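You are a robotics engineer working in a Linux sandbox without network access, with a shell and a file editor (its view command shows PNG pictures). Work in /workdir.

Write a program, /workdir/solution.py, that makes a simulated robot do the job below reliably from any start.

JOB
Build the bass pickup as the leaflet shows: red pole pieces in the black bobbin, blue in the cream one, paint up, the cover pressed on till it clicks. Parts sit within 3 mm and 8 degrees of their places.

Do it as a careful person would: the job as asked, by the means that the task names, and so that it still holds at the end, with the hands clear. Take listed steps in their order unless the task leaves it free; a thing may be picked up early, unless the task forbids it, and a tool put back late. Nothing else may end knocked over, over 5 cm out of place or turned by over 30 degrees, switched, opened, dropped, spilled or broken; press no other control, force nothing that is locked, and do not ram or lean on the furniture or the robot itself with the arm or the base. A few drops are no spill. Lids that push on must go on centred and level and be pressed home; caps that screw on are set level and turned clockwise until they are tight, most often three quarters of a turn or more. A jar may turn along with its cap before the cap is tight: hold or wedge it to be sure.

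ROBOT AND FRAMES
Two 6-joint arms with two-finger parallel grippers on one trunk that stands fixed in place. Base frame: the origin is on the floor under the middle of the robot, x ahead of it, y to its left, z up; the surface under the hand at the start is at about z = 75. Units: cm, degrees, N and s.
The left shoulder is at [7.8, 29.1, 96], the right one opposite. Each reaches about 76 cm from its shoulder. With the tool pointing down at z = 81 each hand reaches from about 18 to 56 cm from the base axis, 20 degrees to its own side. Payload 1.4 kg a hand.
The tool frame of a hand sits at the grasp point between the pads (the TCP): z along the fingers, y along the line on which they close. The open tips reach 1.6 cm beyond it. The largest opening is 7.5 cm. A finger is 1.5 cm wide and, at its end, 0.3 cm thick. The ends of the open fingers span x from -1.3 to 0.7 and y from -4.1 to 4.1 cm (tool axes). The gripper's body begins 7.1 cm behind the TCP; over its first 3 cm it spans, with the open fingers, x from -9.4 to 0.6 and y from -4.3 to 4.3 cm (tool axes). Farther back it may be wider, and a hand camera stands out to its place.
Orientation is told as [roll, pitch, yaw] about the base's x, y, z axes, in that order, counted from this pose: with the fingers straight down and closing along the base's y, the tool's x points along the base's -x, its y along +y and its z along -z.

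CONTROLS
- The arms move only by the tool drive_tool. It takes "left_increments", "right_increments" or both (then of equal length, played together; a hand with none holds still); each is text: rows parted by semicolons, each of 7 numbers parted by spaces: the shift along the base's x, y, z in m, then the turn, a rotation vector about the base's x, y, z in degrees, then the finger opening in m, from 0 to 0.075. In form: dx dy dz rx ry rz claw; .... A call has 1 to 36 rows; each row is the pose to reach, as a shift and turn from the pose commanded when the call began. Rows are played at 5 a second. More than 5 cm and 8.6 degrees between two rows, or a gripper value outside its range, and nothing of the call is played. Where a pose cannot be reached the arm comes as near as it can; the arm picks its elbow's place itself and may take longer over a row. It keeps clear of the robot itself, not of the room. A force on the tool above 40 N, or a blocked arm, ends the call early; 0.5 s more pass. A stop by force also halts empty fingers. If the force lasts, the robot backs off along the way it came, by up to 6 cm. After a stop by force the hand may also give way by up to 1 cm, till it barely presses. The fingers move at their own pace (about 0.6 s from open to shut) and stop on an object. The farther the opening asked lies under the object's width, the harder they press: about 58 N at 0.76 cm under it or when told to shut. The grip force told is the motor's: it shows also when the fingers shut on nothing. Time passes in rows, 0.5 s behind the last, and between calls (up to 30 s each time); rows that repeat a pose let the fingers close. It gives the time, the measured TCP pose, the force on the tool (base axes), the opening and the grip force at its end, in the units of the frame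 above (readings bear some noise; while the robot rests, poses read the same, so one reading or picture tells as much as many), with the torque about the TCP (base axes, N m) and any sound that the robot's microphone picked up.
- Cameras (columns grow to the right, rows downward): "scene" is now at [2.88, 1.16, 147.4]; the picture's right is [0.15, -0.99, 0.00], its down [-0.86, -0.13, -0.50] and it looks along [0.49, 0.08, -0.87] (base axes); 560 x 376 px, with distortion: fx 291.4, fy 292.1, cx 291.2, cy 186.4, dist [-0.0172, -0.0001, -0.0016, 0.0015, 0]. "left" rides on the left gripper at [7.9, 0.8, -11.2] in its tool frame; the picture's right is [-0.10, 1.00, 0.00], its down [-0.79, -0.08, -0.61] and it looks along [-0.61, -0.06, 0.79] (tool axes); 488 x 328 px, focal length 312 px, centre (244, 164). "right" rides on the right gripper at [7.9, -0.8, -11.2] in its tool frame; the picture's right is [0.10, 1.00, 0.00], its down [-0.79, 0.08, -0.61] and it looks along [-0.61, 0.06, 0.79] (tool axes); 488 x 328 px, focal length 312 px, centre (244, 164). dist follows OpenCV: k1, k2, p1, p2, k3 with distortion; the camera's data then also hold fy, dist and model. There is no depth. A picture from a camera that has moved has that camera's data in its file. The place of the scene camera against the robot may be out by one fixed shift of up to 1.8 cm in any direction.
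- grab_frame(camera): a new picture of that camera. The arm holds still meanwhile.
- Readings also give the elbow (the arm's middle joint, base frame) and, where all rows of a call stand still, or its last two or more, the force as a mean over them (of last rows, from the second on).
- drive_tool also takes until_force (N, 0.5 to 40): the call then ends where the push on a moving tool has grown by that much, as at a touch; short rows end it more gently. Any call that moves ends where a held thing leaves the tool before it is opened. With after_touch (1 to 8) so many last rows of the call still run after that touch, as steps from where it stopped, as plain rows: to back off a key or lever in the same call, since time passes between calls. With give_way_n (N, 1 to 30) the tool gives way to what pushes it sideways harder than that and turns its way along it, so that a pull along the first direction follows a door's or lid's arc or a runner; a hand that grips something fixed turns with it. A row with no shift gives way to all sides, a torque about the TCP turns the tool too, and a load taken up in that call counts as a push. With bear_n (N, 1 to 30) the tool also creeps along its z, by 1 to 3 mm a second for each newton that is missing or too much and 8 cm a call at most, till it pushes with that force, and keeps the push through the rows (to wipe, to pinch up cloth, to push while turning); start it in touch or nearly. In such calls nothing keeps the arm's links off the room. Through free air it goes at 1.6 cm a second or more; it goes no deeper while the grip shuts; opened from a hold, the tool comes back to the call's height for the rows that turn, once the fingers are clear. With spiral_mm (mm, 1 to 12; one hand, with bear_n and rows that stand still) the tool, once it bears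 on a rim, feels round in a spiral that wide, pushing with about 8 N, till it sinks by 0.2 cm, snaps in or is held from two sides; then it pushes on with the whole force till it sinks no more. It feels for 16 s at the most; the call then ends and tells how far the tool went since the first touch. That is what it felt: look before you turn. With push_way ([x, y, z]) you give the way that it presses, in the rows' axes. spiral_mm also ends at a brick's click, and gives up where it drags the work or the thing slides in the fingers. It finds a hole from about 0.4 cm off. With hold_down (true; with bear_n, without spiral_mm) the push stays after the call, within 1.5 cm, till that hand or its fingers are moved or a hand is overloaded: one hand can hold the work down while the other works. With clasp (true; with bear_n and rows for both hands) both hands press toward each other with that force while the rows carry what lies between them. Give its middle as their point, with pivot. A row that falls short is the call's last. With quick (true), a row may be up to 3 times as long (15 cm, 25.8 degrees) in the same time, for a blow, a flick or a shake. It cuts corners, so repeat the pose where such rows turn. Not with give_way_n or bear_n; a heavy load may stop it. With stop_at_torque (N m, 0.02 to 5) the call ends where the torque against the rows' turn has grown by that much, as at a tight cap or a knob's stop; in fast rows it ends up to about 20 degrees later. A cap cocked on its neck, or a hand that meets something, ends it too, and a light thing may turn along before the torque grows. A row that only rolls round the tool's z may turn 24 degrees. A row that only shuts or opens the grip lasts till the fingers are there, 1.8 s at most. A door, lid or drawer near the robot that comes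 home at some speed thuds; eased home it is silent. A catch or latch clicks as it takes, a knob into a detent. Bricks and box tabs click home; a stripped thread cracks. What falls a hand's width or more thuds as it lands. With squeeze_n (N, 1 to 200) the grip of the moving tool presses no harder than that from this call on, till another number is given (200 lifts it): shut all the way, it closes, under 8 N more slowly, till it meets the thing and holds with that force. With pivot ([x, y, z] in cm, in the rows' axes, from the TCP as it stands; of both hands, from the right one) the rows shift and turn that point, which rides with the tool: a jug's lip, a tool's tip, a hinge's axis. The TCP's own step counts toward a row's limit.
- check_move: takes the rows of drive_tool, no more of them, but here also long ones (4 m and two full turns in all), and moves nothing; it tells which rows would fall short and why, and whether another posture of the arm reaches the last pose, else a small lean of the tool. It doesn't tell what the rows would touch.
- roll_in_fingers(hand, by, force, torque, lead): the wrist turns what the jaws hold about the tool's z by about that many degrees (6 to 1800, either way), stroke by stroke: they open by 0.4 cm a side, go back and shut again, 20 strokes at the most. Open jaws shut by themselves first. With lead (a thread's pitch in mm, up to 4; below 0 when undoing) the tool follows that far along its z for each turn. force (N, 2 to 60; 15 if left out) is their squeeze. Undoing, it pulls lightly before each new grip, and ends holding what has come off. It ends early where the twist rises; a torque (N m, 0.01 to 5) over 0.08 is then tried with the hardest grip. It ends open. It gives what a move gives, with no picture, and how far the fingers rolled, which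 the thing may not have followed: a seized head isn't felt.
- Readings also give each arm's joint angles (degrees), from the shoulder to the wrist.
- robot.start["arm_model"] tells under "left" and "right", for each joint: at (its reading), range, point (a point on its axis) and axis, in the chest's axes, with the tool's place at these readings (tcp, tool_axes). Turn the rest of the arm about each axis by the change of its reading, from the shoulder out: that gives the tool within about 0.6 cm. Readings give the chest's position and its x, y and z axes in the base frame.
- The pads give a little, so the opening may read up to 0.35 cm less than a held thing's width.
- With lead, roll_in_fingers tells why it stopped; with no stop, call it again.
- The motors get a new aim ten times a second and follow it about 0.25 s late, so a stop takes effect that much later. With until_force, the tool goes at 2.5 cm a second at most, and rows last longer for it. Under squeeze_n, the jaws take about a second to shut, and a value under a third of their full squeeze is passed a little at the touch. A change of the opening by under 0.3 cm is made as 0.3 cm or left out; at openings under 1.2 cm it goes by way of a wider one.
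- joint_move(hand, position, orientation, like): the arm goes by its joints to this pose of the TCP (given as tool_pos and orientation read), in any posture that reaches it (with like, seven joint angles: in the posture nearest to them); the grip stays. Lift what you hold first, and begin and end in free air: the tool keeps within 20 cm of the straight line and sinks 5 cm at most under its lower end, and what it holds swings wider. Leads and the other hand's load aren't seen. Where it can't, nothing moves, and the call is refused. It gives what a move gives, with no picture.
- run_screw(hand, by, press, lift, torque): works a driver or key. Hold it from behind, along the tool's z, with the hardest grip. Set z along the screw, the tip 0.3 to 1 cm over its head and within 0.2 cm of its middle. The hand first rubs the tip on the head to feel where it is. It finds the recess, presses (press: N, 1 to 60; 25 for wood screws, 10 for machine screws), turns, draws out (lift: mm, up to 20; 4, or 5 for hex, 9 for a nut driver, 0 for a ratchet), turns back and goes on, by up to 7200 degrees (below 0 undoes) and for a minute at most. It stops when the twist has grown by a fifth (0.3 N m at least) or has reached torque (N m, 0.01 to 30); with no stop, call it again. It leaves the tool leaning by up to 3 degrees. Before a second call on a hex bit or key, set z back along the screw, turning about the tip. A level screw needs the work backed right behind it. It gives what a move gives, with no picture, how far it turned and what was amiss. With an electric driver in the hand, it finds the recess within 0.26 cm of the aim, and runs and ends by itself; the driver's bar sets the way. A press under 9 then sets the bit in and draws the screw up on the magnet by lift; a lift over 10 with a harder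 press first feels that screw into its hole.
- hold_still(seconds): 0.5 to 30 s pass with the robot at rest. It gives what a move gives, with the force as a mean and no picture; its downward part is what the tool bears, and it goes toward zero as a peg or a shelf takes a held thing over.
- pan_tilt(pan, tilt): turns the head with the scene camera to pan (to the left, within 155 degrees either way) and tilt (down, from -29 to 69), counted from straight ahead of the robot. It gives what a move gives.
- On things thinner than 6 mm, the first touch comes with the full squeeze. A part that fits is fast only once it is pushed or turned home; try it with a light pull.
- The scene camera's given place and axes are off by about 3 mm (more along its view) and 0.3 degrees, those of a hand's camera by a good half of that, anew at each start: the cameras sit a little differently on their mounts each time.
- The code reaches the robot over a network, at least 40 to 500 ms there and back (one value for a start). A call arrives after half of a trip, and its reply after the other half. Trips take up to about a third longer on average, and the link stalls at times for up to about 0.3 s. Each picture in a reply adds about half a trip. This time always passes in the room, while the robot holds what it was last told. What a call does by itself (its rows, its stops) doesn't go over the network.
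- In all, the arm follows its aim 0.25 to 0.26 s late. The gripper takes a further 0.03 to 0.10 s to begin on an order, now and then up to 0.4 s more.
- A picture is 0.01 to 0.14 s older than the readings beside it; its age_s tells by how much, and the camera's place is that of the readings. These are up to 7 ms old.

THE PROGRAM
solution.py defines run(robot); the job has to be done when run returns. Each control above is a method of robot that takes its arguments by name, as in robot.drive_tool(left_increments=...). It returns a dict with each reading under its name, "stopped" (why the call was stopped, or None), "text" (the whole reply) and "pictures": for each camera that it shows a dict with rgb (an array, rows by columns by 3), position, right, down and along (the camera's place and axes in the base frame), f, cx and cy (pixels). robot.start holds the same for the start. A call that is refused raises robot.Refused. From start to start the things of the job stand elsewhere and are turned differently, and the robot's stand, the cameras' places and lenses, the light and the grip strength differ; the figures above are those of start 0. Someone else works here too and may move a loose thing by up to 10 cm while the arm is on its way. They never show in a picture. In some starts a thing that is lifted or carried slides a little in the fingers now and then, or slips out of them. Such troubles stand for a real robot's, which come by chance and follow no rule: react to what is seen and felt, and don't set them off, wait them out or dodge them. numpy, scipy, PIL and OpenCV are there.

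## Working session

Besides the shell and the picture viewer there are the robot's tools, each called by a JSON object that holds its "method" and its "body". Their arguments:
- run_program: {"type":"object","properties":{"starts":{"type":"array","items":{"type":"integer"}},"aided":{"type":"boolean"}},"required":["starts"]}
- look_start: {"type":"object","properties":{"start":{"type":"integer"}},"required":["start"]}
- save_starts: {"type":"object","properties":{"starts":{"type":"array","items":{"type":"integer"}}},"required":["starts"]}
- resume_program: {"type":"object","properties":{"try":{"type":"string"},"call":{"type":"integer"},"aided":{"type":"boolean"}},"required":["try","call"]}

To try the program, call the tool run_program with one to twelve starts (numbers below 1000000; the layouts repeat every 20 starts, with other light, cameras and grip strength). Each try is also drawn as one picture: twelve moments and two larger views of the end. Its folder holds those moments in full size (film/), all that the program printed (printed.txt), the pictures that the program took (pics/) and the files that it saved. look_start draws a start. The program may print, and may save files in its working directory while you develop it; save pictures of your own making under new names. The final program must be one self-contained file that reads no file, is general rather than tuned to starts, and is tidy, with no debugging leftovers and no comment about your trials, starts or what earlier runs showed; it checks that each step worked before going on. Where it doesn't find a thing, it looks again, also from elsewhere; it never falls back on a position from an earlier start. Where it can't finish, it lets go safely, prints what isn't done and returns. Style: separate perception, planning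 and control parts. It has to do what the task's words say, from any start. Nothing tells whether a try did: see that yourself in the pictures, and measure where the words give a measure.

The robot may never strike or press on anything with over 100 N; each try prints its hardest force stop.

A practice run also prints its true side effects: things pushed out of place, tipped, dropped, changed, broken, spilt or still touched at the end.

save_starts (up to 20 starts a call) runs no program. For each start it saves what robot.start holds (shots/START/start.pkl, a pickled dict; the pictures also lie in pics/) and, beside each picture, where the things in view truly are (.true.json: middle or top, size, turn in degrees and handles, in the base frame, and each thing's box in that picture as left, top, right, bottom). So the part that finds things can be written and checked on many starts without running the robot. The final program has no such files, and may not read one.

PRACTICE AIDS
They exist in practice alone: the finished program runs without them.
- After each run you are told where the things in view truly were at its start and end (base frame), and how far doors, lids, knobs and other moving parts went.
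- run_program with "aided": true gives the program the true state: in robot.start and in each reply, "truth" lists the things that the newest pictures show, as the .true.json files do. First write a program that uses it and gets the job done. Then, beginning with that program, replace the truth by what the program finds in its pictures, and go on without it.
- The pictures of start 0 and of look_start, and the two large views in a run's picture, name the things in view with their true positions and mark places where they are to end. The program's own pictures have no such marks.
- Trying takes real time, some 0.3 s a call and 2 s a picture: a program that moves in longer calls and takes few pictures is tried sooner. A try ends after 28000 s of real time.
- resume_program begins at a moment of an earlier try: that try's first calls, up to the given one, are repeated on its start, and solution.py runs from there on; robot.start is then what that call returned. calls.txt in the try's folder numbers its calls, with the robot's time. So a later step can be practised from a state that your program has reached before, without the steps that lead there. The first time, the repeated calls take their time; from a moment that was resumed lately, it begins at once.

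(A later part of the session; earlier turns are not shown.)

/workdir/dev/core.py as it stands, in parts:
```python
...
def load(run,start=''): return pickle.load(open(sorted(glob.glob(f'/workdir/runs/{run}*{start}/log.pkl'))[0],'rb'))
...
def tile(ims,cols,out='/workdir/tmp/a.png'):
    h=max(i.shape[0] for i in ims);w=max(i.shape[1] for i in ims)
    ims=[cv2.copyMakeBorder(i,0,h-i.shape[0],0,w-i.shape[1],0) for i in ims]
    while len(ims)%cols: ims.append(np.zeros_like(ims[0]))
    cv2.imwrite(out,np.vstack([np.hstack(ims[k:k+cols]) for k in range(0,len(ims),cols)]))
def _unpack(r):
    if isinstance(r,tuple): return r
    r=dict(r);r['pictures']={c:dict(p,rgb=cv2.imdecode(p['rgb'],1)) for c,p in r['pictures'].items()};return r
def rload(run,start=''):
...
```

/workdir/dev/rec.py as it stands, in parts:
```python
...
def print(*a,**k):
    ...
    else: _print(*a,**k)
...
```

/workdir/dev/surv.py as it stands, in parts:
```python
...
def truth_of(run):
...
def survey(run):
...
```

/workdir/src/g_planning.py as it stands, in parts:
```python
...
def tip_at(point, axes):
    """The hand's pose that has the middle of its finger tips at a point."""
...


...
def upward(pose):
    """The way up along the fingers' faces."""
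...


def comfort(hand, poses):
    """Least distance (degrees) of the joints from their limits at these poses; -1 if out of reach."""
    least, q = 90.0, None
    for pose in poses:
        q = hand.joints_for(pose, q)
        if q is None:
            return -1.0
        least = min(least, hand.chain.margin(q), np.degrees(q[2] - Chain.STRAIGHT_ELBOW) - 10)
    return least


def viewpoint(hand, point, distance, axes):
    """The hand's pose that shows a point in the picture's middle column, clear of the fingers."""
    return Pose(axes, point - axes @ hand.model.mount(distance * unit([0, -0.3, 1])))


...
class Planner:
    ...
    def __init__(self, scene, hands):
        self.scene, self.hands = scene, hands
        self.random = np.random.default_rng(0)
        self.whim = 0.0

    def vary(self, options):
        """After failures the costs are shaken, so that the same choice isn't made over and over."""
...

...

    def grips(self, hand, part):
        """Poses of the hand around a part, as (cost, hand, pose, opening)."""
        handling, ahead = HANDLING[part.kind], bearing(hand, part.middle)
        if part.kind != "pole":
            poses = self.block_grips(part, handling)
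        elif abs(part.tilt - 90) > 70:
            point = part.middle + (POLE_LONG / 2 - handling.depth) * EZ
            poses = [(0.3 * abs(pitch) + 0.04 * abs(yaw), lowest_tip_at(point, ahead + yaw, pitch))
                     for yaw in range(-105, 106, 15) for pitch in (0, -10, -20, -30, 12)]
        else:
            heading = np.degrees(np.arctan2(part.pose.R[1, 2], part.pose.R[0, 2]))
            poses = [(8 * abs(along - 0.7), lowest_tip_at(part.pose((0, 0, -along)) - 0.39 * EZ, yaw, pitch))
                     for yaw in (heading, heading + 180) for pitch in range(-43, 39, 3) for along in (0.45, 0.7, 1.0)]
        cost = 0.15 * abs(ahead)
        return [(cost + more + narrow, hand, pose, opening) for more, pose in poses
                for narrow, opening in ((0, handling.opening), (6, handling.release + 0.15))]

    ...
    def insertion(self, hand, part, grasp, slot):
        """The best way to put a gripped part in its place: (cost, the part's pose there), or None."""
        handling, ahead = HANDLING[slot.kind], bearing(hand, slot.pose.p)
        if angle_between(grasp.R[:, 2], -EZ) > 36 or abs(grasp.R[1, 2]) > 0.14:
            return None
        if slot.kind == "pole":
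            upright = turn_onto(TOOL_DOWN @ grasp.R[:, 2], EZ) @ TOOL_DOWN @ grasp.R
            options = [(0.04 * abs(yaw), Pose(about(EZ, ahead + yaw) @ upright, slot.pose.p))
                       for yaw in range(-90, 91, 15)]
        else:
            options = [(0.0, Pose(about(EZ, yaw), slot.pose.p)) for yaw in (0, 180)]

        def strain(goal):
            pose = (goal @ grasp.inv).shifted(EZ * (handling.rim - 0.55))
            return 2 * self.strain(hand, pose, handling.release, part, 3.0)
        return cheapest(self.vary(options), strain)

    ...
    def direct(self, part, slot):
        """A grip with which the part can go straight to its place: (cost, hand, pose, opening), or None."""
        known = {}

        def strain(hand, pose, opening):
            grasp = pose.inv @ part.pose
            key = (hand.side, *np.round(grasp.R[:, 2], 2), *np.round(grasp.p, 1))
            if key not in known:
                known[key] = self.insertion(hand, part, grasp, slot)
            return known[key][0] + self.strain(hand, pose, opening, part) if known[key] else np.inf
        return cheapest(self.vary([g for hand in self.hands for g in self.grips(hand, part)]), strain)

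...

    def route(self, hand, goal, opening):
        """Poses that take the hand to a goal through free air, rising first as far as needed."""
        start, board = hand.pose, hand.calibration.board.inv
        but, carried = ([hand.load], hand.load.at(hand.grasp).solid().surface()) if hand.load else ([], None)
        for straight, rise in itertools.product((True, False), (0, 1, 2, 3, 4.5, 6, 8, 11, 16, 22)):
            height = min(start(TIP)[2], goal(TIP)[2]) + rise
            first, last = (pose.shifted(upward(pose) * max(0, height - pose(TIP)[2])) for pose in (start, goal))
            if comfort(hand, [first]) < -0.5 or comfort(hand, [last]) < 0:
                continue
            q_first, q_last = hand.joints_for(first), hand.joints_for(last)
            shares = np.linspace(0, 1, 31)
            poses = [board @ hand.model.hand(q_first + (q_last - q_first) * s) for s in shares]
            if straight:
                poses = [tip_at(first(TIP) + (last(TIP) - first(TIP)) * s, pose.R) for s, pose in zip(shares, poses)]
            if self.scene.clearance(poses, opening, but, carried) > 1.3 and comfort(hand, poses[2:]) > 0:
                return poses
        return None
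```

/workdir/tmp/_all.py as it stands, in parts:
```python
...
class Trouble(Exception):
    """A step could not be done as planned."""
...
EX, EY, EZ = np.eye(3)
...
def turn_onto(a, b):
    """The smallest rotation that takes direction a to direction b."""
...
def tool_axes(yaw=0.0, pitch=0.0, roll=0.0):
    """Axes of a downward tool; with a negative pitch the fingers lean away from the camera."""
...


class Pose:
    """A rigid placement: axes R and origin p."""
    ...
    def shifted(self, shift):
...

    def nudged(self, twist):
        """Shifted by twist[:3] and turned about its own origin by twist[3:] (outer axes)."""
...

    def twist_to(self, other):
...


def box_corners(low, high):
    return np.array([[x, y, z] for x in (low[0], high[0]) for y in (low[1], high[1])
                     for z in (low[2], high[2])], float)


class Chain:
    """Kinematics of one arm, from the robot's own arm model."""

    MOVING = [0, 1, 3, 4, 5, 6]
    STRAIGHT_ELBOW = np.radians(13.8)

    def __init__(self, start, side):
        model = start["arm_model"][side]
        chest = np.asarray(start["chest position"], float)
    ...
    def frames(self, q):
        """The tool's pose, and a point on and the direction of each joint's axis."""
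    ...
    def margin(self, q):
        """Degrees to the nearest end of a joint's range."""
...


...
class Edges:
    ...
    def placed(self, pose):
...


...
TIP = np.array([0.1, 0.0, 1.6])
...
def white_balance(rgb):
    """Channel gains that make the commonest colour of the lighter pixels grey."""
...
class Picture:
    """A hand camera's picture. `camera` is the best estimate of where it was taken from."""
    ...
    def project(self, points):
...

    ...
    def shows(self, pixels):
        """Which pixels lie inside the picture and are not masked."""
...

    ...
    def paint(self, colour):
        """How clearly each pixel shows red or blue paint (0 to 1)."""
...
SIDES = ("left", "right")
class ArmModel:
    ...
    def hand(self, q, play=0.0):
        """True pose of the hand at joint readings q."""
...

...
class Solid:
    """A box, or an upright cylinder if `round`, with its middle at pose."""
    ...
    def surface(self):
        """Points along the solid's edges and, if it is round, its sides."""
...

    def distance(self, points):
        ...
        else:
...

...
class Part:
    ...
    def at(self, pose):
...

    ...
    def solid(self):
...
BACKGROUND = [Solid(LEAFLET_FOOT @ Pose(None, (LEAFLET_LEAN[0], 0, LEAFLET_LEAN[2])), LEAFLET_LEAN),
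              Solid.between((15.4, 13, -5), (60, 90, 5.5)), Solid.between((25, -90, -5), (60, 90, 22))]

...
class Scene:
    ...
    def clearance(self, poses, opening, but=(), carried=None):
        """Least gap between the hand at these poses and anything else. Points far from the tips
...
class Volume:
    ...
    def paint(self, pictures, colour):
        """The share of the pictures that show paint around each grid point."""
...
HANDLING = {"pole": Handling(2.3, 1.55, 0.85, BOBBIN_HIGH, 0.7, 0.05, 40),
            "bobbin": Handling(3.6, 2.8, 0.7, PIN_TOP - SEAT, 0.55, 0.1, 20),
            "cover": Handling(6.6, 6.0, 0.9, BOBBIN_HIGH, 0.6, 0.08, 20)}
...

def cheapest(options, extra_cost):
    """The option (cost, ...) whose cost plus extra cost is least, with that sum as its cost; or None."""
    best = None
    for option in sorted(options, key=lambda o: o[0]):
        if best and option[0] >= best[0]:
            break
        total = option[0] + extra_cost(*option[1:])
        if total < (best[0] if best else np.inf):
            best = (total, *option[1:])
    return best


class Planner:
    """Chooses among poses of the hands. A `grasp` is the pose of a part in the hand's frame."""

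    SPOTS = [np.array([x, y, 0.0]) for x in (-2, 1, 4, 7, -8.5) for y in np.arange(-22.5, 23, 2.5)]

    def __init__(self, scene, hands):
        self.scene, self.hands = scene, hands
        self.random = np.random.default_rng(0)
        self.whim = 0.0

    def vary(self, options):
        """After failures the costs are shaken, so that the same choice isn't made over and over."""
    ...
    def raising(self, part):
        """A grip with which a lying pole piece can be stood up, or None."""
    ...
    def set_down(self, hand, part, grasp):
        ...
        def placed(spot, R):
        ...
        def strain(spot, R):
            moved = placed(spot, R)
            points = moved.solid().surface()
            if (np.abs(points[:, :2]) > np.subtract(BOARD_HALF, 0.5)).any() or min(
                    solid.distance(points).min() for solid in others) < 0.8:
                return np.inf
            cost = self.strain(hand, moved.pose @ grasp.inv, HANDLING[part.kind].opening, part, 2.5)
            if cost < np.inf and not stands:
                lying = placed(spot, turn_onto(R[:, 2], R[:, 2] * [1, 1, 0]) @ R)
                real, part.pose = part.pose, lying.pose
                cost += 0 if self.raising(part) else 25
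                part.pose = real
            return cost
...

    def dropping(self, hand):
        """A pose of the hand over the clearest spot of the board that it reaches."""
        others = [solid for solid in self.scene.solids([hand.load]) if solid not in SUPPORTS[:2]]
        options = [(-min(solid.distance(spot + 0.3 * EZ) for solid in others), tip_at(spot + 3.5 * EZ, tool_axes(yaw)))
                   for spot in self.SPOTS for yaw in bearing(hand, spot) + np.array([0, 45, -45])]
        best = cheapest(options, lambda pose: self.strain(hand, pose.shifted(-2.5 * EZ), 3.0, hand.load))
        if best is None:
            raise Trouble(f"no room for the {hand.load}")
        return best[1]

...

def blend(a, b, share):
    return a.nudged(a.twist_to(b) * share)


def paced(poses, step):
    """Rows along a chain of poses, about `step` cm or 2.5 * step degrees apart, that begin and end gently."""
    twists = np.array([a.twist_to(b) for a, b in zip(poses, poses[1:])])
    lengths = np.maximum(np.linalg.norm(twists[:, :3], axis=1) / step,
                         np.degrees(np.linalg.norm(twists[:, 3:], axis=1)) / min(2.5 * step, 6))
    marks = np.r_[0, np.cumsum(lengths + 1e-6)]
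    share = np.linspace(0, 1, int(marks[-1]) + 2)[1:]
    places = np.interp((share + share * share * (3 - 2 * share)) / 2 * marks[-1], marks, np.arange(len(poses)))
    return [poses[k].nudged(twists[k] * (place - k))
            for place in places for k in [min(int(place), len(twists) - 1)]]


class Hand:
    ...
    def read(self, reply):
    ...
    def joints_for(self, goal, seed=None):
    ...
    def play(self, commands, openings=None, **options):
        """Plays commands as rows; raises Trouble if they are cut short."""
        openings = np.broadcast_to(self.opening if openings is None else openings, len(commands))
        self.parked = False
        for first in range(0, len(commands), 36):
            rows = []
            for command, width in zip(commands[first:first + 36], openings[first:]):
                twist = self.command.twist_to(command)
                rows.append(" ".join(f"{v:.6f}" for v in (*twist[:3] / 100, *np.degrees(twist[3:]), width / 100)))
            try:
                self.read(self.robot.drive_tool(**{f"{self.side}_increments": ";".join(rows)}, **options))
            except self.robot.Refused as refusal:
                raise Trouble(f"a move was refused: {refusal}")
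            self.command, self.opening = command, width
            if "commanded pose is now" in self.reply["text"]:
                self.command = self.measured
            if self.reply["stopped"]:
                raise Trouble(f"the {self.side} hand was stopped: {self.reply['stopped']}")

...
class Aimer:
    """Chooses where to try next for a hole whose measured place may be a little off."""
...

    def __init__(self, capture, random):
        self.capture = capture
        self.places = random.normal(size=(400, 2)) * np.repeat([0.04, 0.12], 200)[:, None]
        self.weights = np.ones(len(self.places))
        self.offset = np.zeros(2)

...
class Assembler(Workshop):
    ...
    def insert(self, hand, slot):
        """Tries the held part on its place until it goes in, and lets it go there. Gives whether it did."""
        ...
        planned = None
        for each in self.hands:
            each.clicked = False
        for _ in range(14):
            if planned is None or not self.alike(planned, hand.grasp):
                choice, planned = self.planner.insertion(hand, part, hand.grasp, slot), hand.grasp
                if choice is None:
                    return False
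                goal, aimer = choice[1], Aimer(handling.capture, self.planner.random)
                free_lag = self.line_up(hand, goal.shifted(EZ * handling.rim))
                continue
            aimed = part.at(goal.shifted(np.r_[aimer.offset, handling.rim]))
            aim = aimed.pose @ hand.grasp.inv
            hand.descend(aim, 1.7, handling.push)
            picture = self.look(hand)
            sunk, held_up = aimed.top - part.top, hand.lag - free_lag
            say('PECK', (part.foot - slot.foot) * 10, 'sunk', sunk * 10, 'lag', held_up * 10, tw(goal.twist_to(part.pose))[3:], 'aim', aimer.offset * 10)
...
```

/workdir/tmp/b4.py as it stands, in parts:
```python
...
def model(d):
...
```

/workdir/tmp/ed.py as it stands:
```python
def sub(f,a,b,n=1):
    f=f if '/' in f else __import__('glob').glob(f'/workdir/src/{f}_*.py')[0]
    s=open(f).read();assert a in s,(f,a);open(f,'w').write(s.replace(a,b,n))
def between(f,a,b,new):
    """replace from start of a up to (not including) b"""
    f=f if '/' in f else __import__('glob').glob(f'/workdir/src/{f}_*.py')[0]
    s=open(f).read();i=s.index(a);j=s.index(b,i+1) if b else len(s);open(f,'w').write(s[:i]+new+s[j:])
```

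View /workdir/tmp/a.png

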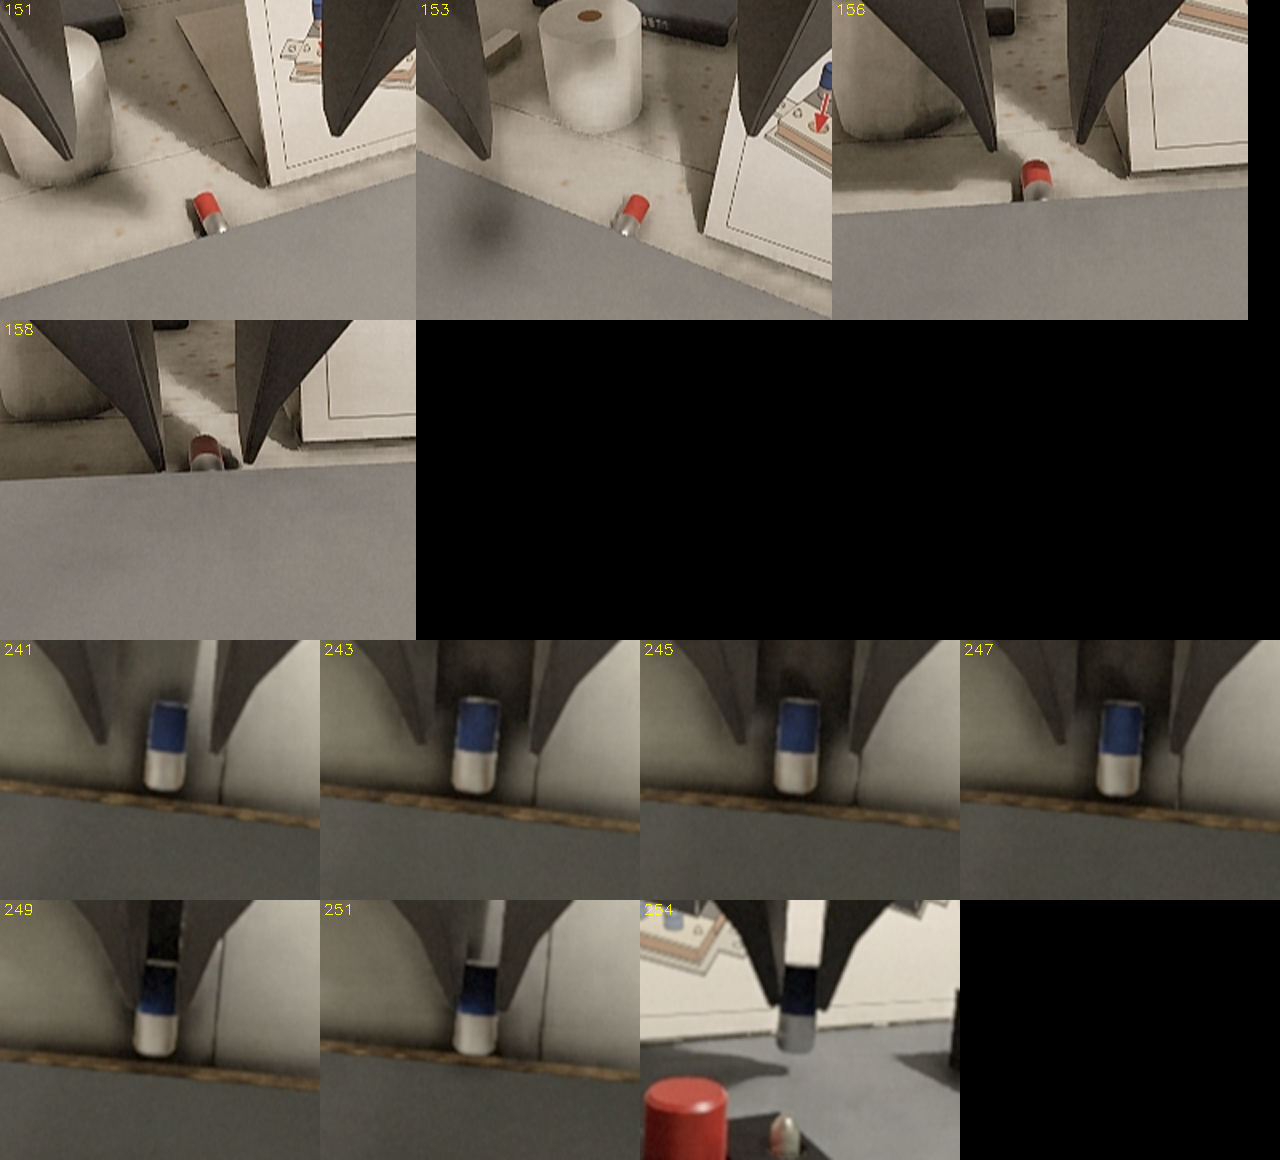

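```bash
cd /workdir && cat > tmp/t3.py <<'E'
import sys; sys.path.insert(0,'/workdir/dev')
from core import *
ims=[]
for run,i,col,(u,v) in (('021_start3',158,'red',(243.5-130+204/1.6,215-100+130/1.6)),('021_start3',156,'red',(243.5-130+204/1.6,215-100+170/1.6)),('021_start6',254,'blue',(243.5-80+160/2,215-65+88/2)),('021_start6',251,'blue',(243.5-80+156/2,215-65+85/2))):
    st,LOG,N=rload(run);d=list(_unpack(LOG[i-1][2])['pictures'].values())[0] if 0 else None
    import core;d=list(core._unpack(LOG[i-1][2])['pictures'].values())[0];P=Picture(d);u,v=int(487-u),int(327-v)
    print(run,i,white_balance(P.smooth));print(P.balanced[v-8:v+9:4,u-4:u+5:4].round().reshape(5,-1));print(P.paint(col)[v-8:v+9:4,u-4:u+5:4].T)
E
python3 tmp/t3.py
```

```text
021_start3 158 [0.923 0.995 1.096]
[[57. 53. 49. 53. 49. 43. 48. 46. 39.]
 [81. 76. 71. 87. 83. 77. 81. 72. 66.]
 [38. 16. 12. 38. 17. 10. 43. 21. 16.]
 [41. 20. 15. 41. 19. 16. 40. 23. 19.]
 [35. 17. 10. 36. 18. 13. 34. 18. 13.]]
[[0.    0.    0.316 0.    0.   ]
 [0.    0.    0.    0.446 0.   ]
 [0.    0.    0.222 0.018 0.   ]]
021_start3 156 [0.923 0.995 1.097]
[[104.  95.  88.  99.  88.  83. 104.  70.  64.]
 [137.  45.  37. 131.  39.  30. 108.  32.  25.]
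 [139.  48.  41. 133.  40.  32. 107.  33.  27.]
 [ 74.  25.  19.  72.  19.  14.  76.  24.  17.]
 [166. 163. 161. 156. 147. 145. 162. 156. 155.]]
[[0.    1.    1.    1.    0.   ]
 [0.    1.    1.    1.    0.   ]
 [0.117 1.    1.    1.    0.   ]]
021_start6 254 [0.934 0.986 1.091]
[[ 2.  2.  7.  5.  6. 11.  4.  6. 11.]
 [ 3.  4.  6.  4.  4.  6.  3.  3.  7.]
 [ 1.  2.  4.  3.  3.  5.  3.  4.  6.]
 [ 2.  2.  3.  2.  4.  6.  3.  3.  3.]
 [ 1.  1.  2.  2.  2.  3.  3.  2.  3.]]
[[0.57  0.007 0.    0.    0.   ]
 [0.66  0.    0.    0.08  0.   ]
 [0.629 0.181 0.    0.    0.   ]]
021_start6 251 [0.914 0.975 1.135]
[[ 4.  6. 13.  5.  7. 17.  5.  7. 21.]
 [ 3.  3.  8.  4.  5.  9.  4.  5.  9.]
 [ 2.  2.  6.  2.  3.  6.  2.  2.  3.]
 [ 1.  1.  3.  2.  3.  4.  3.  3.  5.]
 [ 3.  3.  2.  2.  2.  2.  2.  2.  2.]]
[[1.    0.53  0.492 0.    0.   ]
 [1.    0.496 0.241 0.    0.   ]
 [1.    0.292 0.    0.    0.   ]]
```

```bash
cd /workdir && cat > tmp/cm5.py <<'E'
import sys,re,pickle,collections; sys.path.insert(0,'/workdir/dev')
from core import *
rows=pickle.load(open('/workdir/tmp/cm_rows.pkl','rb'));st,_,_=rload('023_start0')
ch={s:Chain(st,s) for s in SIDES}
hit=np.array([r[8] for r in rows])
R=np.array([tool_axes(r[3],r[4]) for r in rows]);p=np.array([(r[6],r[1],r[2]) for r in rows])
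J=np.array([ch[r[0]].frames(r[7])[1] for r in rows])
def seg(P,a,b):
    d=b-a;t=np.clip(((P-a)*d).sum(-1)/(d*d).sum(-1),0,1);return np.linalg.norm(P-a-t[...,None]*d,axis=-1)
c=np.array([(0.6,3.8,1.6),(0.6,6.2,-5.8),(-1.8,6.3,-7.5),(-9,6.2,-5.4),(-9,5.8,-7.8),(8.4,1.4,-11.3),(9.6,1.6,-13.2),(0.6,5,-2),(-4,5,-2),(-5,6.2,-5.6),(4,3,-11),(0,3,-16)])
pts=np.vstack([c,c*[1,-1,1],c*[1,0,1]]);P=p+np.einsum('nij,kj->kni',R,pts)
def dist(x):
    X0,Z0,Zb,Y0,rb,zb,ru,xm,rm=x
    o=np.stack([P[...,0]-X0,np.abs(P[...,1])-Y0,np.abs(P[...,2]-(Z0+Zb)/2)-(Z0-Zb)/2],-1);deck=np.linalg.norm(np.maximum(o,0),axis=-1)+np.minimum(o.max(-1),0)
    base=seg(P,J[:,0]*[1,1,0]+[0,0,85],J[:,1]*[1,1,0]*0+J[:,0]*[1,1,0]+[0,0,zb])-rb
    up=seg(P,J[:,1],J[:,2])-ru
    mast=np.hypot(P[...,0]-xm,P[...,1])-rm
    return np.stack([deck,base,up,mast],1).min((0,1))
def res(x):
    d=dist(x);return np.r_[np.where(hit,d,np.minimum(d,0)),(x-x0)*0.05]
x0=np.r_[16.5,86.7,78.8,43.4,4.6,94,4.9,0,4]
x=optimize.least_squares(res,x0,loss='soft_l1',f_scale=0.2).x;print(x);d=dist(x);print(np.percentile(d[hit],[0,1,5,25,50,75,95,99,100]),np.sort(d[~hit])[:8])
low=hit&(p[:,2]<80);print(np.percentile(d[low],[0,1,5,25,50,75,95,99,100]))
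for i in np.argsort(-d*hit)[:14]: print(rows[i][0],np.round(rows[i][1:7],2),round(d[i],1),J[i,3].round(1))
E
python3 tmp/cm5.py; cat tmp/p1.py
```

```text
[16.535 86.923 77.825 43.282  4.616 94.     4.936 -0.231  1.094]
[-2.301 -1.214 -0.56  -0.134 -0.001  0.15   0.601  1.234  4.65 ] [-0.73  -0.573 -0.519 -0.451 -0.377 -0.363 -0.35  -0.224]
[-1.399 -1.011 -0.484 -0.114 -0.01   0.098  0.469  0.878  1.479]
left [   7.79   95.58 -167.35   35.86    0.02   15.8 ] 4.7 [  2.6   3.1 113.7]
right [ -8.44  97.43  16.92 -41.08   0.02   9.1 ] 4.0 [  1.9 -11.2 120.2]
right [-21.    84.91  -5.49 -32.5    0.08  21.  ] 2.4 [ 13.8 -22.5 108.1]
left [ 39.6   80.91   5.7  -19.71   0.02  21.3 ] 1.8 [ 18.   38.2 105.1]
right [-21.46  82.    -1.18 -24.98   0.08  23.4 ] 1.8 [ 18.  -22.8 105.8]
left [40.54 89.56 -0.59 34.86  0.   10.6 ] 1.7 [ 27.   42.3 107. ]
left [ 24.07  83.07  12.31 -30.95   0.08  24.4 ] 1.5 [ 16.9  24.4 106.3]
left [ 42.72  89.82 128.4   14.21   0.08   9.8 ] 1.5 [  4.5  50.8 112.1]
right [-43.77  79.3  -60.49 -13.1    0.02  19.8 ] 1.5 [ 18.9 -43.1 103.7]
left [ 41.47  86.33 145.23   1.87   0.08  19.7 ] 1.3 [ 15.6  44.3 110.2]
left [ 40.97  81.22 131.2   17.47   0.    26.7 ] 1.3 [ 20.9  48.2 103.1]
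left [  -6.6    76.22 -139.79   38.85    0.02   29.8 ] 1.2 [ 19.8 -17.8  93.4]
left [ 38.96  80.13   6.43 -12.57   0.08  19.6 ] 1.2 [ 19.1  38.3 104.6]
left [ 44.73  77.44 143.95  -4.28   0.    25.1 ] 1.2 [ 22.6  46.6 101.8]
# offline planning check on the surveyed layouts
import sys; sys.path.insert(0,'/workdir/dev')
from surv import *
say=lambda *a:None
def desc(plan):
    if not plan: return '-'
    c,h,pose,op=plan;return '%s%.0f(y%.0f p%.0f r%.0f)'%(h.side[0],c,np.degrees(np.arctan2(-pose.R[1,0],-pose.R[0,0])),np.degrees(np.arcsin(pose.R[2,0])),np.degrees(np.arcsin(pose.R[2,1])))
V=Volume()
for r in RUNS:
    if sys.argv[1:] and r[9:] not in sys.argv[1:]: continue
    R=Replay(r);A=Assembler(R);T=R.NOTES[-1][1][1];A.calibration.state[24:26]=[t['centre'][:2] for t in T if t['name']=='pickup baseplate'][0]
    f=f'/workdir/tmp/parts_{r}.pkl'
    if not os.path.exists(f):
        P=survey(r)
        for s in sorted(slots(),key=lambda s:-s.half[0]): A.scene.parts.append(A.find(s,P))
        pickle.dump([(p.kind,p.colour,p.pose.R,p.pose.p) for p in A.scene.parts],open(f,'wb'))
    A.scene.parts[:]=[Part(k,c,Pose(R_,p)) for k,c,R_,p in pickle.load(open(f,'rb'))]
    o=[];t0=time.time()
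    for s in slots():
        part=min([p for p in A.scene.parts if not p.fitted and str(p)==str(s)],key=lambda p:(p.tilt>3,np.linalg.norm(p.middle)));d=''
        for it in range(3):
            plan=A.planner.direct(part,s)
            if plan: d+=desc(plan) if it or plan[0]>30 else plan[1].side[0]+'%.0f'%plan[0];break
            plan=(A.planner.raising(part) if part.kind=='pole' else None) or A.planner.any_grip(part);d+=desc(plan)+'>'
            if not plan: break
            g=A.planner.set_down(plan[1],part,plan[2].inv@part.pose)
            if not g: d+='noroom';break
            part.pose=g;d+='[%.0f,%.0f t%.0f]'%(*part.middle[:2],part.tilt)
            if part.tilt<45: part.pose=Pose(turn_onto(g.R[:,2],EZ)@g.R,np.r_[g.p[:2],2*part.half[2]])
        o.append(d);part.pose=s.pose;part.fitted=True
    print(r[9:],'%.0fs'%(time.time()-t0),' '.join(o))
```

```bash
cd /workdir && cat > tmp/e1.py <<'E'
exec(open('/workdir/tmp/ed.py').read())
# --- geometry
sub('a','''class Chain:''','''def distance_to_segment(points, a, b):
    share = np.clip((points - a) @ (b - a) / ((b - a) @ (b - a)), 0, 1)
    return np.linalg.norm(points - a - np.outer(share, b - a), axis=1)


class Chain:''')
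# --- planning
between('g','def comfort','def viewpoint','''# The robot stops a move that brings this outline of a hand into its deck, or near its arm's foot or upper arm.
DECK = Solid.between((-40, -43.3, 77.8), (16.55, 43.3, 86.9))
FOOT_RADIUS, UPPER_ARM_RADIUS = 4.6, 4.95
HAND_OUTLINE = np.array([(x, y * side, z) for side in (1, 0, -1) for x, y, z in (
    (0.6, 3.8, 1.6), (0.6, 5, -2), (-4, 5, -2), (0.6, 6.2, -5.8), (-5, 6.2, -5.6), (-9, 6.2, -5.4), (-9, 5.8, -7.8),
    (-1.8, 6.3, -7.5), (4, 3, -11), (8.4, 1.4, -11.3), (9.6, 1.6, -13.2), (0, 3, -16))])


def room_to_body(chain, q):
    tool, (foot, shoulder, elbow, *_), _ = chain.frames(q)
    points = tool(HAND_OUTLINE)
    return min(DECK.distance(points).min(),
               distance_to_segment(points, foot - 7 * EZ, foot + 2 * EZ).min() - FOOT_RADIUS,
               distance_to_segment(points, shoulder, elbow).min() - UPPER_ARM_RADIUS)


def comfort(hand, poses):
    """How freely the arm can take these poses: the least distance of a joint from its limit in
    degrees, or of the hand from the robot's body in millimetres. Negative if out of reach."""
    least, q = 90.0, None
    for pose in poses:
        q = hand.joints_for(pose, q)
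        if q is None:
            return -90.0
        least = min(least, hand.chain.margin(q), np.degrees(q[2] - Chain.STRAIGHT_ELBOW) - 10,
                    10 * room_to_body(hand.chain, q) - 4)
    return least


''')
between('g','        self.random = np','    def grips','''        self.failures = []

    def strain(self, hand, pose, opening, part, rise=3.5):
        """The cost of working at a pose: more where work has failed before, and infinite if the
        hand doesn't fit there or can't reach it."""
        up = upward(pose)
        gap = self.scene.clearance([pose.shifted(up * h) for h in (0, 0.7, 1.5, 3)], opening, [part])
        ease = comfort(hand, [pose.shifted(up * h) for h in (0, rise / 2, rise)]) if gap > 0.04 else -1
        if ease < 4:
            return np.inf
        twists = [pose.twist_to(failed) for other, failed in self.failures if other is hand]
        failed = sum(np.linalg.norm(t[:3]) < 4 and np.linalg.norm(t[3:]) < np.radians(18) for t in twists)
        return 0.6 * max(0, 25 - ease) + 30 * max(0, 0.4 - gap) + 15 * failed

''')
import re
f='/workdir/src/g_planning.py';s=open(f).read()
s=s.replace('self.vary(options)','options').replace('self.vary([g for hand in self.hands for g in self.grips(hand, part)])','[g for hand in self.hands for g in self.grips(hand, part)]')
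open(f,'w').write(s)
between('g','    def route',None,'''    def route(self, hand, goal, opening):
        """Poses that take the hand through free air from above where it is to above a goal, or None."""
        start, board = hand.pose, hand.calibration.board.inv
        but, carried = ([hand.load], hand.load.at(hand.grasp).solid().surface()) if hand.load else ([], None)
        least = min(0, comfort(hand, [start]) - 2)
        shares = np.linspace(0, 1, 31)
        for rise, way in itertools.product((0, 1, 2, 3, 4.5, 6, 8, 11, 16, 22), ("straight", "bowed", "by joints")):
            height = min(start(TIP)[2], goal(TIP)[2]) + rise
            first, last = (pose.shifted(upward(pose) * max(0, height - pose(TIP)[2])) for pose in (start, goal))
            if comfort(hand, [blend(a, b, s) for a, b in ((start, first), (goal, last)) for s in (0.3, 0.6, 1)]) < least:
                continue
            q_first, q_last = hand.joints_for(first), hand.joints_for(last)
            poses = [board @ hand.model.hand(q_first + (q_last - q_first) * s) for s in shares]
            if way != "by joints":
                bow = np.outer(np.sqrt(np.abs(np.sin(np.pi * shares))), (6, 0, 3)) * (way == "bowed")
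                tips = first(TIP) + np.outer(shares, last(TIP) - first(TIP)) + bow
                poses = [tip_at(tip, pose.R) for tip, pose in zip(tips, poses)]
            if self.scene.clearance(poses, opening, but, carried) > 1.3 and comfort(hand, poses) > least:
                return poses
        return None


''')
between('h','def blend','def paced','')
sub('a','''def box_corners''','''def blend(a, b, share):
    return a.nudged(a.twist_to(b) * share)


def box_corners''')
sub('h','''            if "commanded pose is now" in self.reply["text"]:
                self.command = self.measured
''','''            if "out of reach" in self.reply["text"]:
                self.command = self.measured.nudged(self.TRAIL)
                raise Trouble(f"the {self.side} hand fell short of its goal")
            if "commanded pose is now" in self.reply["text"]:
                self.command = self.measured
''')
sub('e','''              Solid.between((15.4, 13, -5), (60, 90, 5.5)), Solid.between((25, -90, -5), (60, 90, 22))]''',
'''              Solid(Pose(None, (18.3, 17.5, 0)), (3.0, 3.0, 5.0), True), Solid.between((15.4, 13, -5), (60, 90, 0.6)),
              Solid.between((21.5, 13, -5), (60, 90, 5.5)), Solid.between((25, -90, -5), (60, 90, 22))]''')
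sub('j','Aimer(handling.capture, self.planner.random)','Aimer(handling.capture)')
sub('j','''    def __init__(self, capture, random):
        self.capture = capture
        self.places = random.normal(size=(400, 2))''','''    def __init__(self, capture):
        self.capture = capture
        self.places = np.random.default_rng(0).normal(size=(400, 2))''')
E
python3 tmp/e1.py && time python3 tmp/p1.py 2>&1 | cut -c1-260
```

```text
0 4s l3 l22 l7 l7 l1 l22 l9 r10 r7 r13 r6
1 51s l12 l15 l16 l12 l8 l8 r11 r7 r34(y-3 p-43 r0)>[-8,-2 t6]r10(y36 p-10 r0) r18(y-2 p-28 r0)>[-8,-2 t90]l35(y-69 p-43 r0)>[-8,-2 t6]r10(y36 p-10 r0) r10
2 43s l48(y71 p-5 r3)>[7,12 t14]l2(y77 p0 r0) l4 l6 l2 l2 l6 r10 r9 r6 r19(y-6 p2 r0)>[-8,0 t90]r45(y-48 p38 r0)>[-8,0 t6]l7(y-41 p0 r0) r8
3 79s l1 l4 l3 l3 l8 l17(y1 p-28 r0)>[7,5 t90]r52(y84 p-40 r0)>[-8,5 t9]l6(y-30 p0 r0) l7 r8 r8 r10 r12
4 2s l11 l10 r10 r12 l8 l6 r8 r9 r1 r2 r1
5 3s l6 l9 l8 l5 l4 l8 l12 r11 r5 r8 r8
11 73s l2 l115(y92 p23 r14)>[7,12 t38]l6(y-112 p0 r0) l16 l5 l2 l2 r11 r13 r9 r25(y-2 p8 r0)>[1,-12 t90]r33(y140 p38 r0)>[1,-12 t6]r6(y35 p0 r0) r1
12 5s l54(y100 p11 r16)>[7,15 t14]l3(y-109 p0 r-0) l5 l7 l5 l2 l2 r13 l16 r4 r6 r2
14 68s l7 l7 r9 l9 l2 l2 r6 r1 r17(y1 p14 r0)>[-2,-12 t90]r33(y106 p-43 r0)>[-2,-12 t6]r6(y30 p0 r0) r29(y-97 p38 r0)>[7,-8 t6]r8(y75 p0 r0) r3
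17 5s l12 l15 r11 r12 l13 l9 r7 r4 r3 r31(y-89 p38 r0)>[7,-8 t6]r7(y19 p-10 r0) r1
18 5s l12 l9 r11 -> l8 l11 r3 r1 r2 r5 r1
19 52s l1 l5 l3 l2 l2 l4 l9 l7 r8 l19(y0 p2 r0)>[-8,-2 t90]l35(y-120 p-43 r0)>[-8,5 t6]l6(y-34 p0 r0) r8
6 3s l6 l7 l7 l8 l4 l5 r10 r8 r5 r29(y-90 p38 r0)>[7,-8 t6]r11(y29 p-20 r0) r8
8 5s l13 l15 r11 r12 l11 l9 r6 r2 r2 -> r1
9 77s l4 l6 r11 l6 l4 l4 r16 r1 r2 r20(y1 p14 r0)>[-2,-10 t90]r40(y140 p38 r0)>[-8,-5 t6]r9(y50 p0 r0) r3
real	8m2.404s
user	8m0.894s
sys	0m1.190s
```

```bash
cd /workdir && cat > tmp/e2.py <<'E'
exec(open('/workdir/tmp/ed.py').read())
between('g','def cheapest','class Planner','''def cheapest(options, *extra_costs):
    """The option (cost, ...) whose cost plus extra costs is least, with that sum as its cost; or None."""
    best, least = None, np.inf
    for cost, *option in sorted(options, key=lambda o: o[0]):
        for extra_cost in extra_costs:
            if cost < least:
                cost += extra_cost(*option)
        if cost < least:
            best, least = (cost, *option), cost
    return best


''')
between('g','''            cost = self.strain(hand, moved.pose @ grasp.inv''','''    def dropping''','''            return self.strain(hand, moved.pose @ grasp.inv, HANDLING[part.kind].opening, part, 2.5)

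        def outlook(spot, R):
            if stands:
                return 0
            real, part.pose = part.pose, placed(spot, turn_onto(R[:, 2], R[:, 2] * [1, 1, 0]) @ R).pose
            plan, part.pose = self.raising(part), real
            return 0.5 * max(0, plan[0] - 35) if plan else 25
        best = cheapest(options, strain, outlook)
        return best and placed(*best[1:]).pose

''')
sub('g','for x in (-2, 1, 4, 7, -8.5) for y','for x in (-7, -4.5, -2, 1, 4, 7) for y')
E
python3 tmp/e2.py; python3 - <<'E'
import pickle,numpy as np,glob
np.set_printoptions(precision=2,suppress=True)
for n in (18,8,11,2,12):
    f=glob.glob(f'/workdir/tmp/parts_*start{n}.pkl')[0];print(f)
    for k,c,R,p in pickle.load(open(f,'rb')):
        if n in (18,8) or k!='pole': print('  ',k,c,p,R[:,2],R[:,1] if k!='pole' else '')
E
cat dev/surv.py
```

```text
/workdir/tmp/parts_016_start18.pkl
   cover black [  4.02 -16.53   2.1 ] [-0. -0.  1.] [0. 1. 0.]
   bobbin cream [ 0.64 26.76  0.96] [-0.01  0.39  0.92] [-0.97 -0.24  0.09]
   bobbin black [ 1.31 17.81  1.2 ] [-0. -0.  1.] [-0.98 -0.19 -0.  ]
   pole red [-1.09  9.59  2.1 ] [-0. -0.  1.] 
   pole red [-11.49  24.62   1.1 ] [-0. -0.  1.] 
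   pole red [13.95 14.01  1.1 ] [-0. -0.  1.] 
   pole red [12.63 21.95  1.1 ] [-0. -0.  1.] 
   pole blue [-11.9  -16.31   1.1 ] [-0. -0.  1.] 
   pole blue [-11.71 -26.12   1.1 ] [-0.  0.  1.] 
   pole blue [ -9.31 -27.62   1.1 ] [-0.  0.  1.] 
   pole blue [-12.11 -22.32   1.1 ] [-0. -0.  1.] 
/workdir/tmp/parts_016_start8.pkl
   cover black [  4.03 -16.54   2.1 ] [-0. -0.  1.] [0. 1. 0.]
   bobbin cream [ 1.94 20.41  1.2 ] [ 0. -0.  1.] [-0.51 -0.86 -0.  ]
   bobbin black [-6.17 31.89  0.2 ] [0. 0. 1.] [-0.72  0.7  -0.  ]
   pole red [ 7.04 25.06  2.1 ] [-0. -0.  1.] 
   pole red [-7.7  21.49  2.1 ] [-0. -0.  1.] 
   pole red [-8.4  16.06  2.1 ] [-0. -0.  1.] 
   pole red [-11.68   5.18   1.1 ] [-0. -0.  1.] 
   pole blue [ -4.23 -23.52   2.1 ] [-0. -0.  1.] 
   pole blue [ -5.81 -11.14   2.1 ] [-0. -0.  1.] 
   pole blue [ -7.51 -25.13   2.1 ] [-0.  0.  1.] 
   pole blue [ 12.56 -18.17  -0.69] [ 0.48 -0.69 -0.54] 
/workdir/tmp/parts_016_start11.pkl
   cover black [ -2.79 -30.14   1.64] [-0.01 -0.12  0.99] [-0.89  0.46  0.05]
   bobbin black [ 1.32 20.44  1.2 ] [-0. -0.  1.] [-0.97  0.25 -0.  ]
   bobbin cream [11.69 16.59  0.58] [ 0.79 -0.05  0.61] [ 0.07  1.   -0.  ]
/workdir/tmp/parts_015_start2.pkl
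   cover black [  4.04 -16.52   2.1 ] [-0.  0.  1.] [-0.  1. -0.]
   bobbin cream [ 0.53 25.02  1.2 ] [ 0. -0.  1.] [-0.19 -0.98 -0.  ]
   bobbin black [12.02 18.46  0.85] [ 0.3  -0.01  0.95] [-0.32 -0.94  0.09]
/workdir/tmp/parts_016_start12.pkl
   cover black [ -0.02 -29.87   1.68] [-0.01 -0.11  0.99] [-0.12 -0.99 -0.11]
   bobbin cream [-6.86 32.73  0.18] [0. 0. 1.] [-0.54 -0.84  0.  ]
   bobbin black [12.61 21.06  0.5 ] [0.49 0.06 0.87] [-0.12  0.99  0.  ]
# cached survey data: pictures with cameras, truth in board frame
import sys; sys.path.insert(0,'/workdir/dev')
import core
from core import *
from core import _unpack
import os,json
RUNS=[d.split('/')[-1] for d in sorted(glob.glob('/workdir/runs/01[56]_start*'))]
def truth_of(run):
    st,LOG,N=pickle.load(open(f'/workdir/runs/{run}/log.pkl','rb'))
    T=N[-1][1][1];b=np.array([t['centre'] for t in T if t['name']=='pickup baseplate'][0]);b[2]=76
    return [(t['name'],np.array(t['centre'])-b,t) for t in T if t['name'] in('pole piece','wound bobbin','pickup cover')]
def survey(run):
    f=f'/workdir/tmp/sv_{run}.pkl'
    if not os.path.exists(f):
        st,LOG,_=rload(run);C=Calibration(st);out=[];found=set();measured=set()
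        for m,k,r in LOG:
            if m!='grab_frame': continue
            side=k['camera'];arm=C.arms[side];p=Picture(_unpack(r)['pictures'][side]);q=arm.chain.solve(p.camera@arm.read_mount.inv)
            if side not in measured: arm.measure_mount([Picture(st['pictures'][side]),p],7.5);measured.add(side)
            p=p.without(arm.fingers(7.5))
            if side not in found:
                fit=max([C.match(side,p,q,g) for g in C.guesses(side,p,q)],key=lambda f:f.matched-.4*f.shown,default=None)
                if fit and fit.share>.7 and fit.matched>90: C.update(side,fit.x,fit.information);found.add(side)
                continue
            p.camera=C.observe(side,p,q,BOARD_EDGES,True).camera
            out.append((side,p.rgb.astype(np.uint8),p.camera.R,p.camera.p,p.clear,p.focal,p.centre))
        pickle.dump(out,open(f,'wb'))
    pics=[]
    for side,rgb,R,p,clear,f,c in pickle.load(open(f,'rb')):
        P=Picture(dict(rgb=rgb,f=f,cx=c[0]+.5,cy=c[1]+.5,right=R[:,0],down=R[:,1],along=R[:,2],position=p));P.clear=clear;P.side=side;pics.append(P)
    return pics
if __name__=='__main__':
    for r in RUNS: t=time.time();print(r,len(survey(r)),len(truth_of(r)),round(time.time()-t,1))
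    print(truth_of(RUNS[1])[:2])
```

```bash
cd /workdir && cat > tmp/t4.py <<'E'
import sys; sys.path.insert(0,'/workdir/dev')
from surv import *
ims=[]
for run,pt in (('016_start8',(12,-18,-.5)),('016_start18',(13.95,14,0)),('016_start11',(11.5,16.6,0))):
    pt=np.array(pt)
    for n,c,t in truth_of(run):
        if np.linalg.norm(c-pt)<2: print(run,c,t)
    P=[p for p in survey(run) if p.shows(p.project(pt))];P.sort(key=lambda p:np.linalg.norm(p.camera.p-pt))
    for p in P[:4]:
        u=p.project(pt);im=cv2.getRectSubPix(p.rgb.astype(np.uint8),(100,90),tuple(u))[::-1,::-1,::-1];ims.append(cv2.resize((255*(im/255.)**.7).astype(np.uint8),None,fx=3,fy=3,interpolation=cv2.INTER_CUBIC))
    while len(ims)%4: ims.append(ims[0]*0)
tile(ims,4)
E
python3 tmp/t4.py
```

```text
016_start8 [ 11.6 -18.   -0.5] {'name': 'pole piece', 'centre': [55.8, -25.0, 75.5], 'size': [1.0, 1.0, 2.1], 'yaw': 91.0, 'tilt': 90, 'foot_top_z': [74.9, 76.0]}
016_start18 [13.9 14.   0.1] {'name': 'pole piece', 'centre': [53.1, 7.0, 76.1], 'size': [1.0, 1.0, 2.1], 'yaw': 108.0, 'tilt': 0, 'foot_top_z': [75.0, 77.1]}
016_start11 [11.5 16.5  0.2] {'name': 'wound bobbin', 'centre': [45.7, 19.5, 76.2], 'size': [9.2, 2.3, 1.2], 'yaw': -94.0, 'tilt': 40, 'foot_top_z': [75.0, 77.4]}
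```

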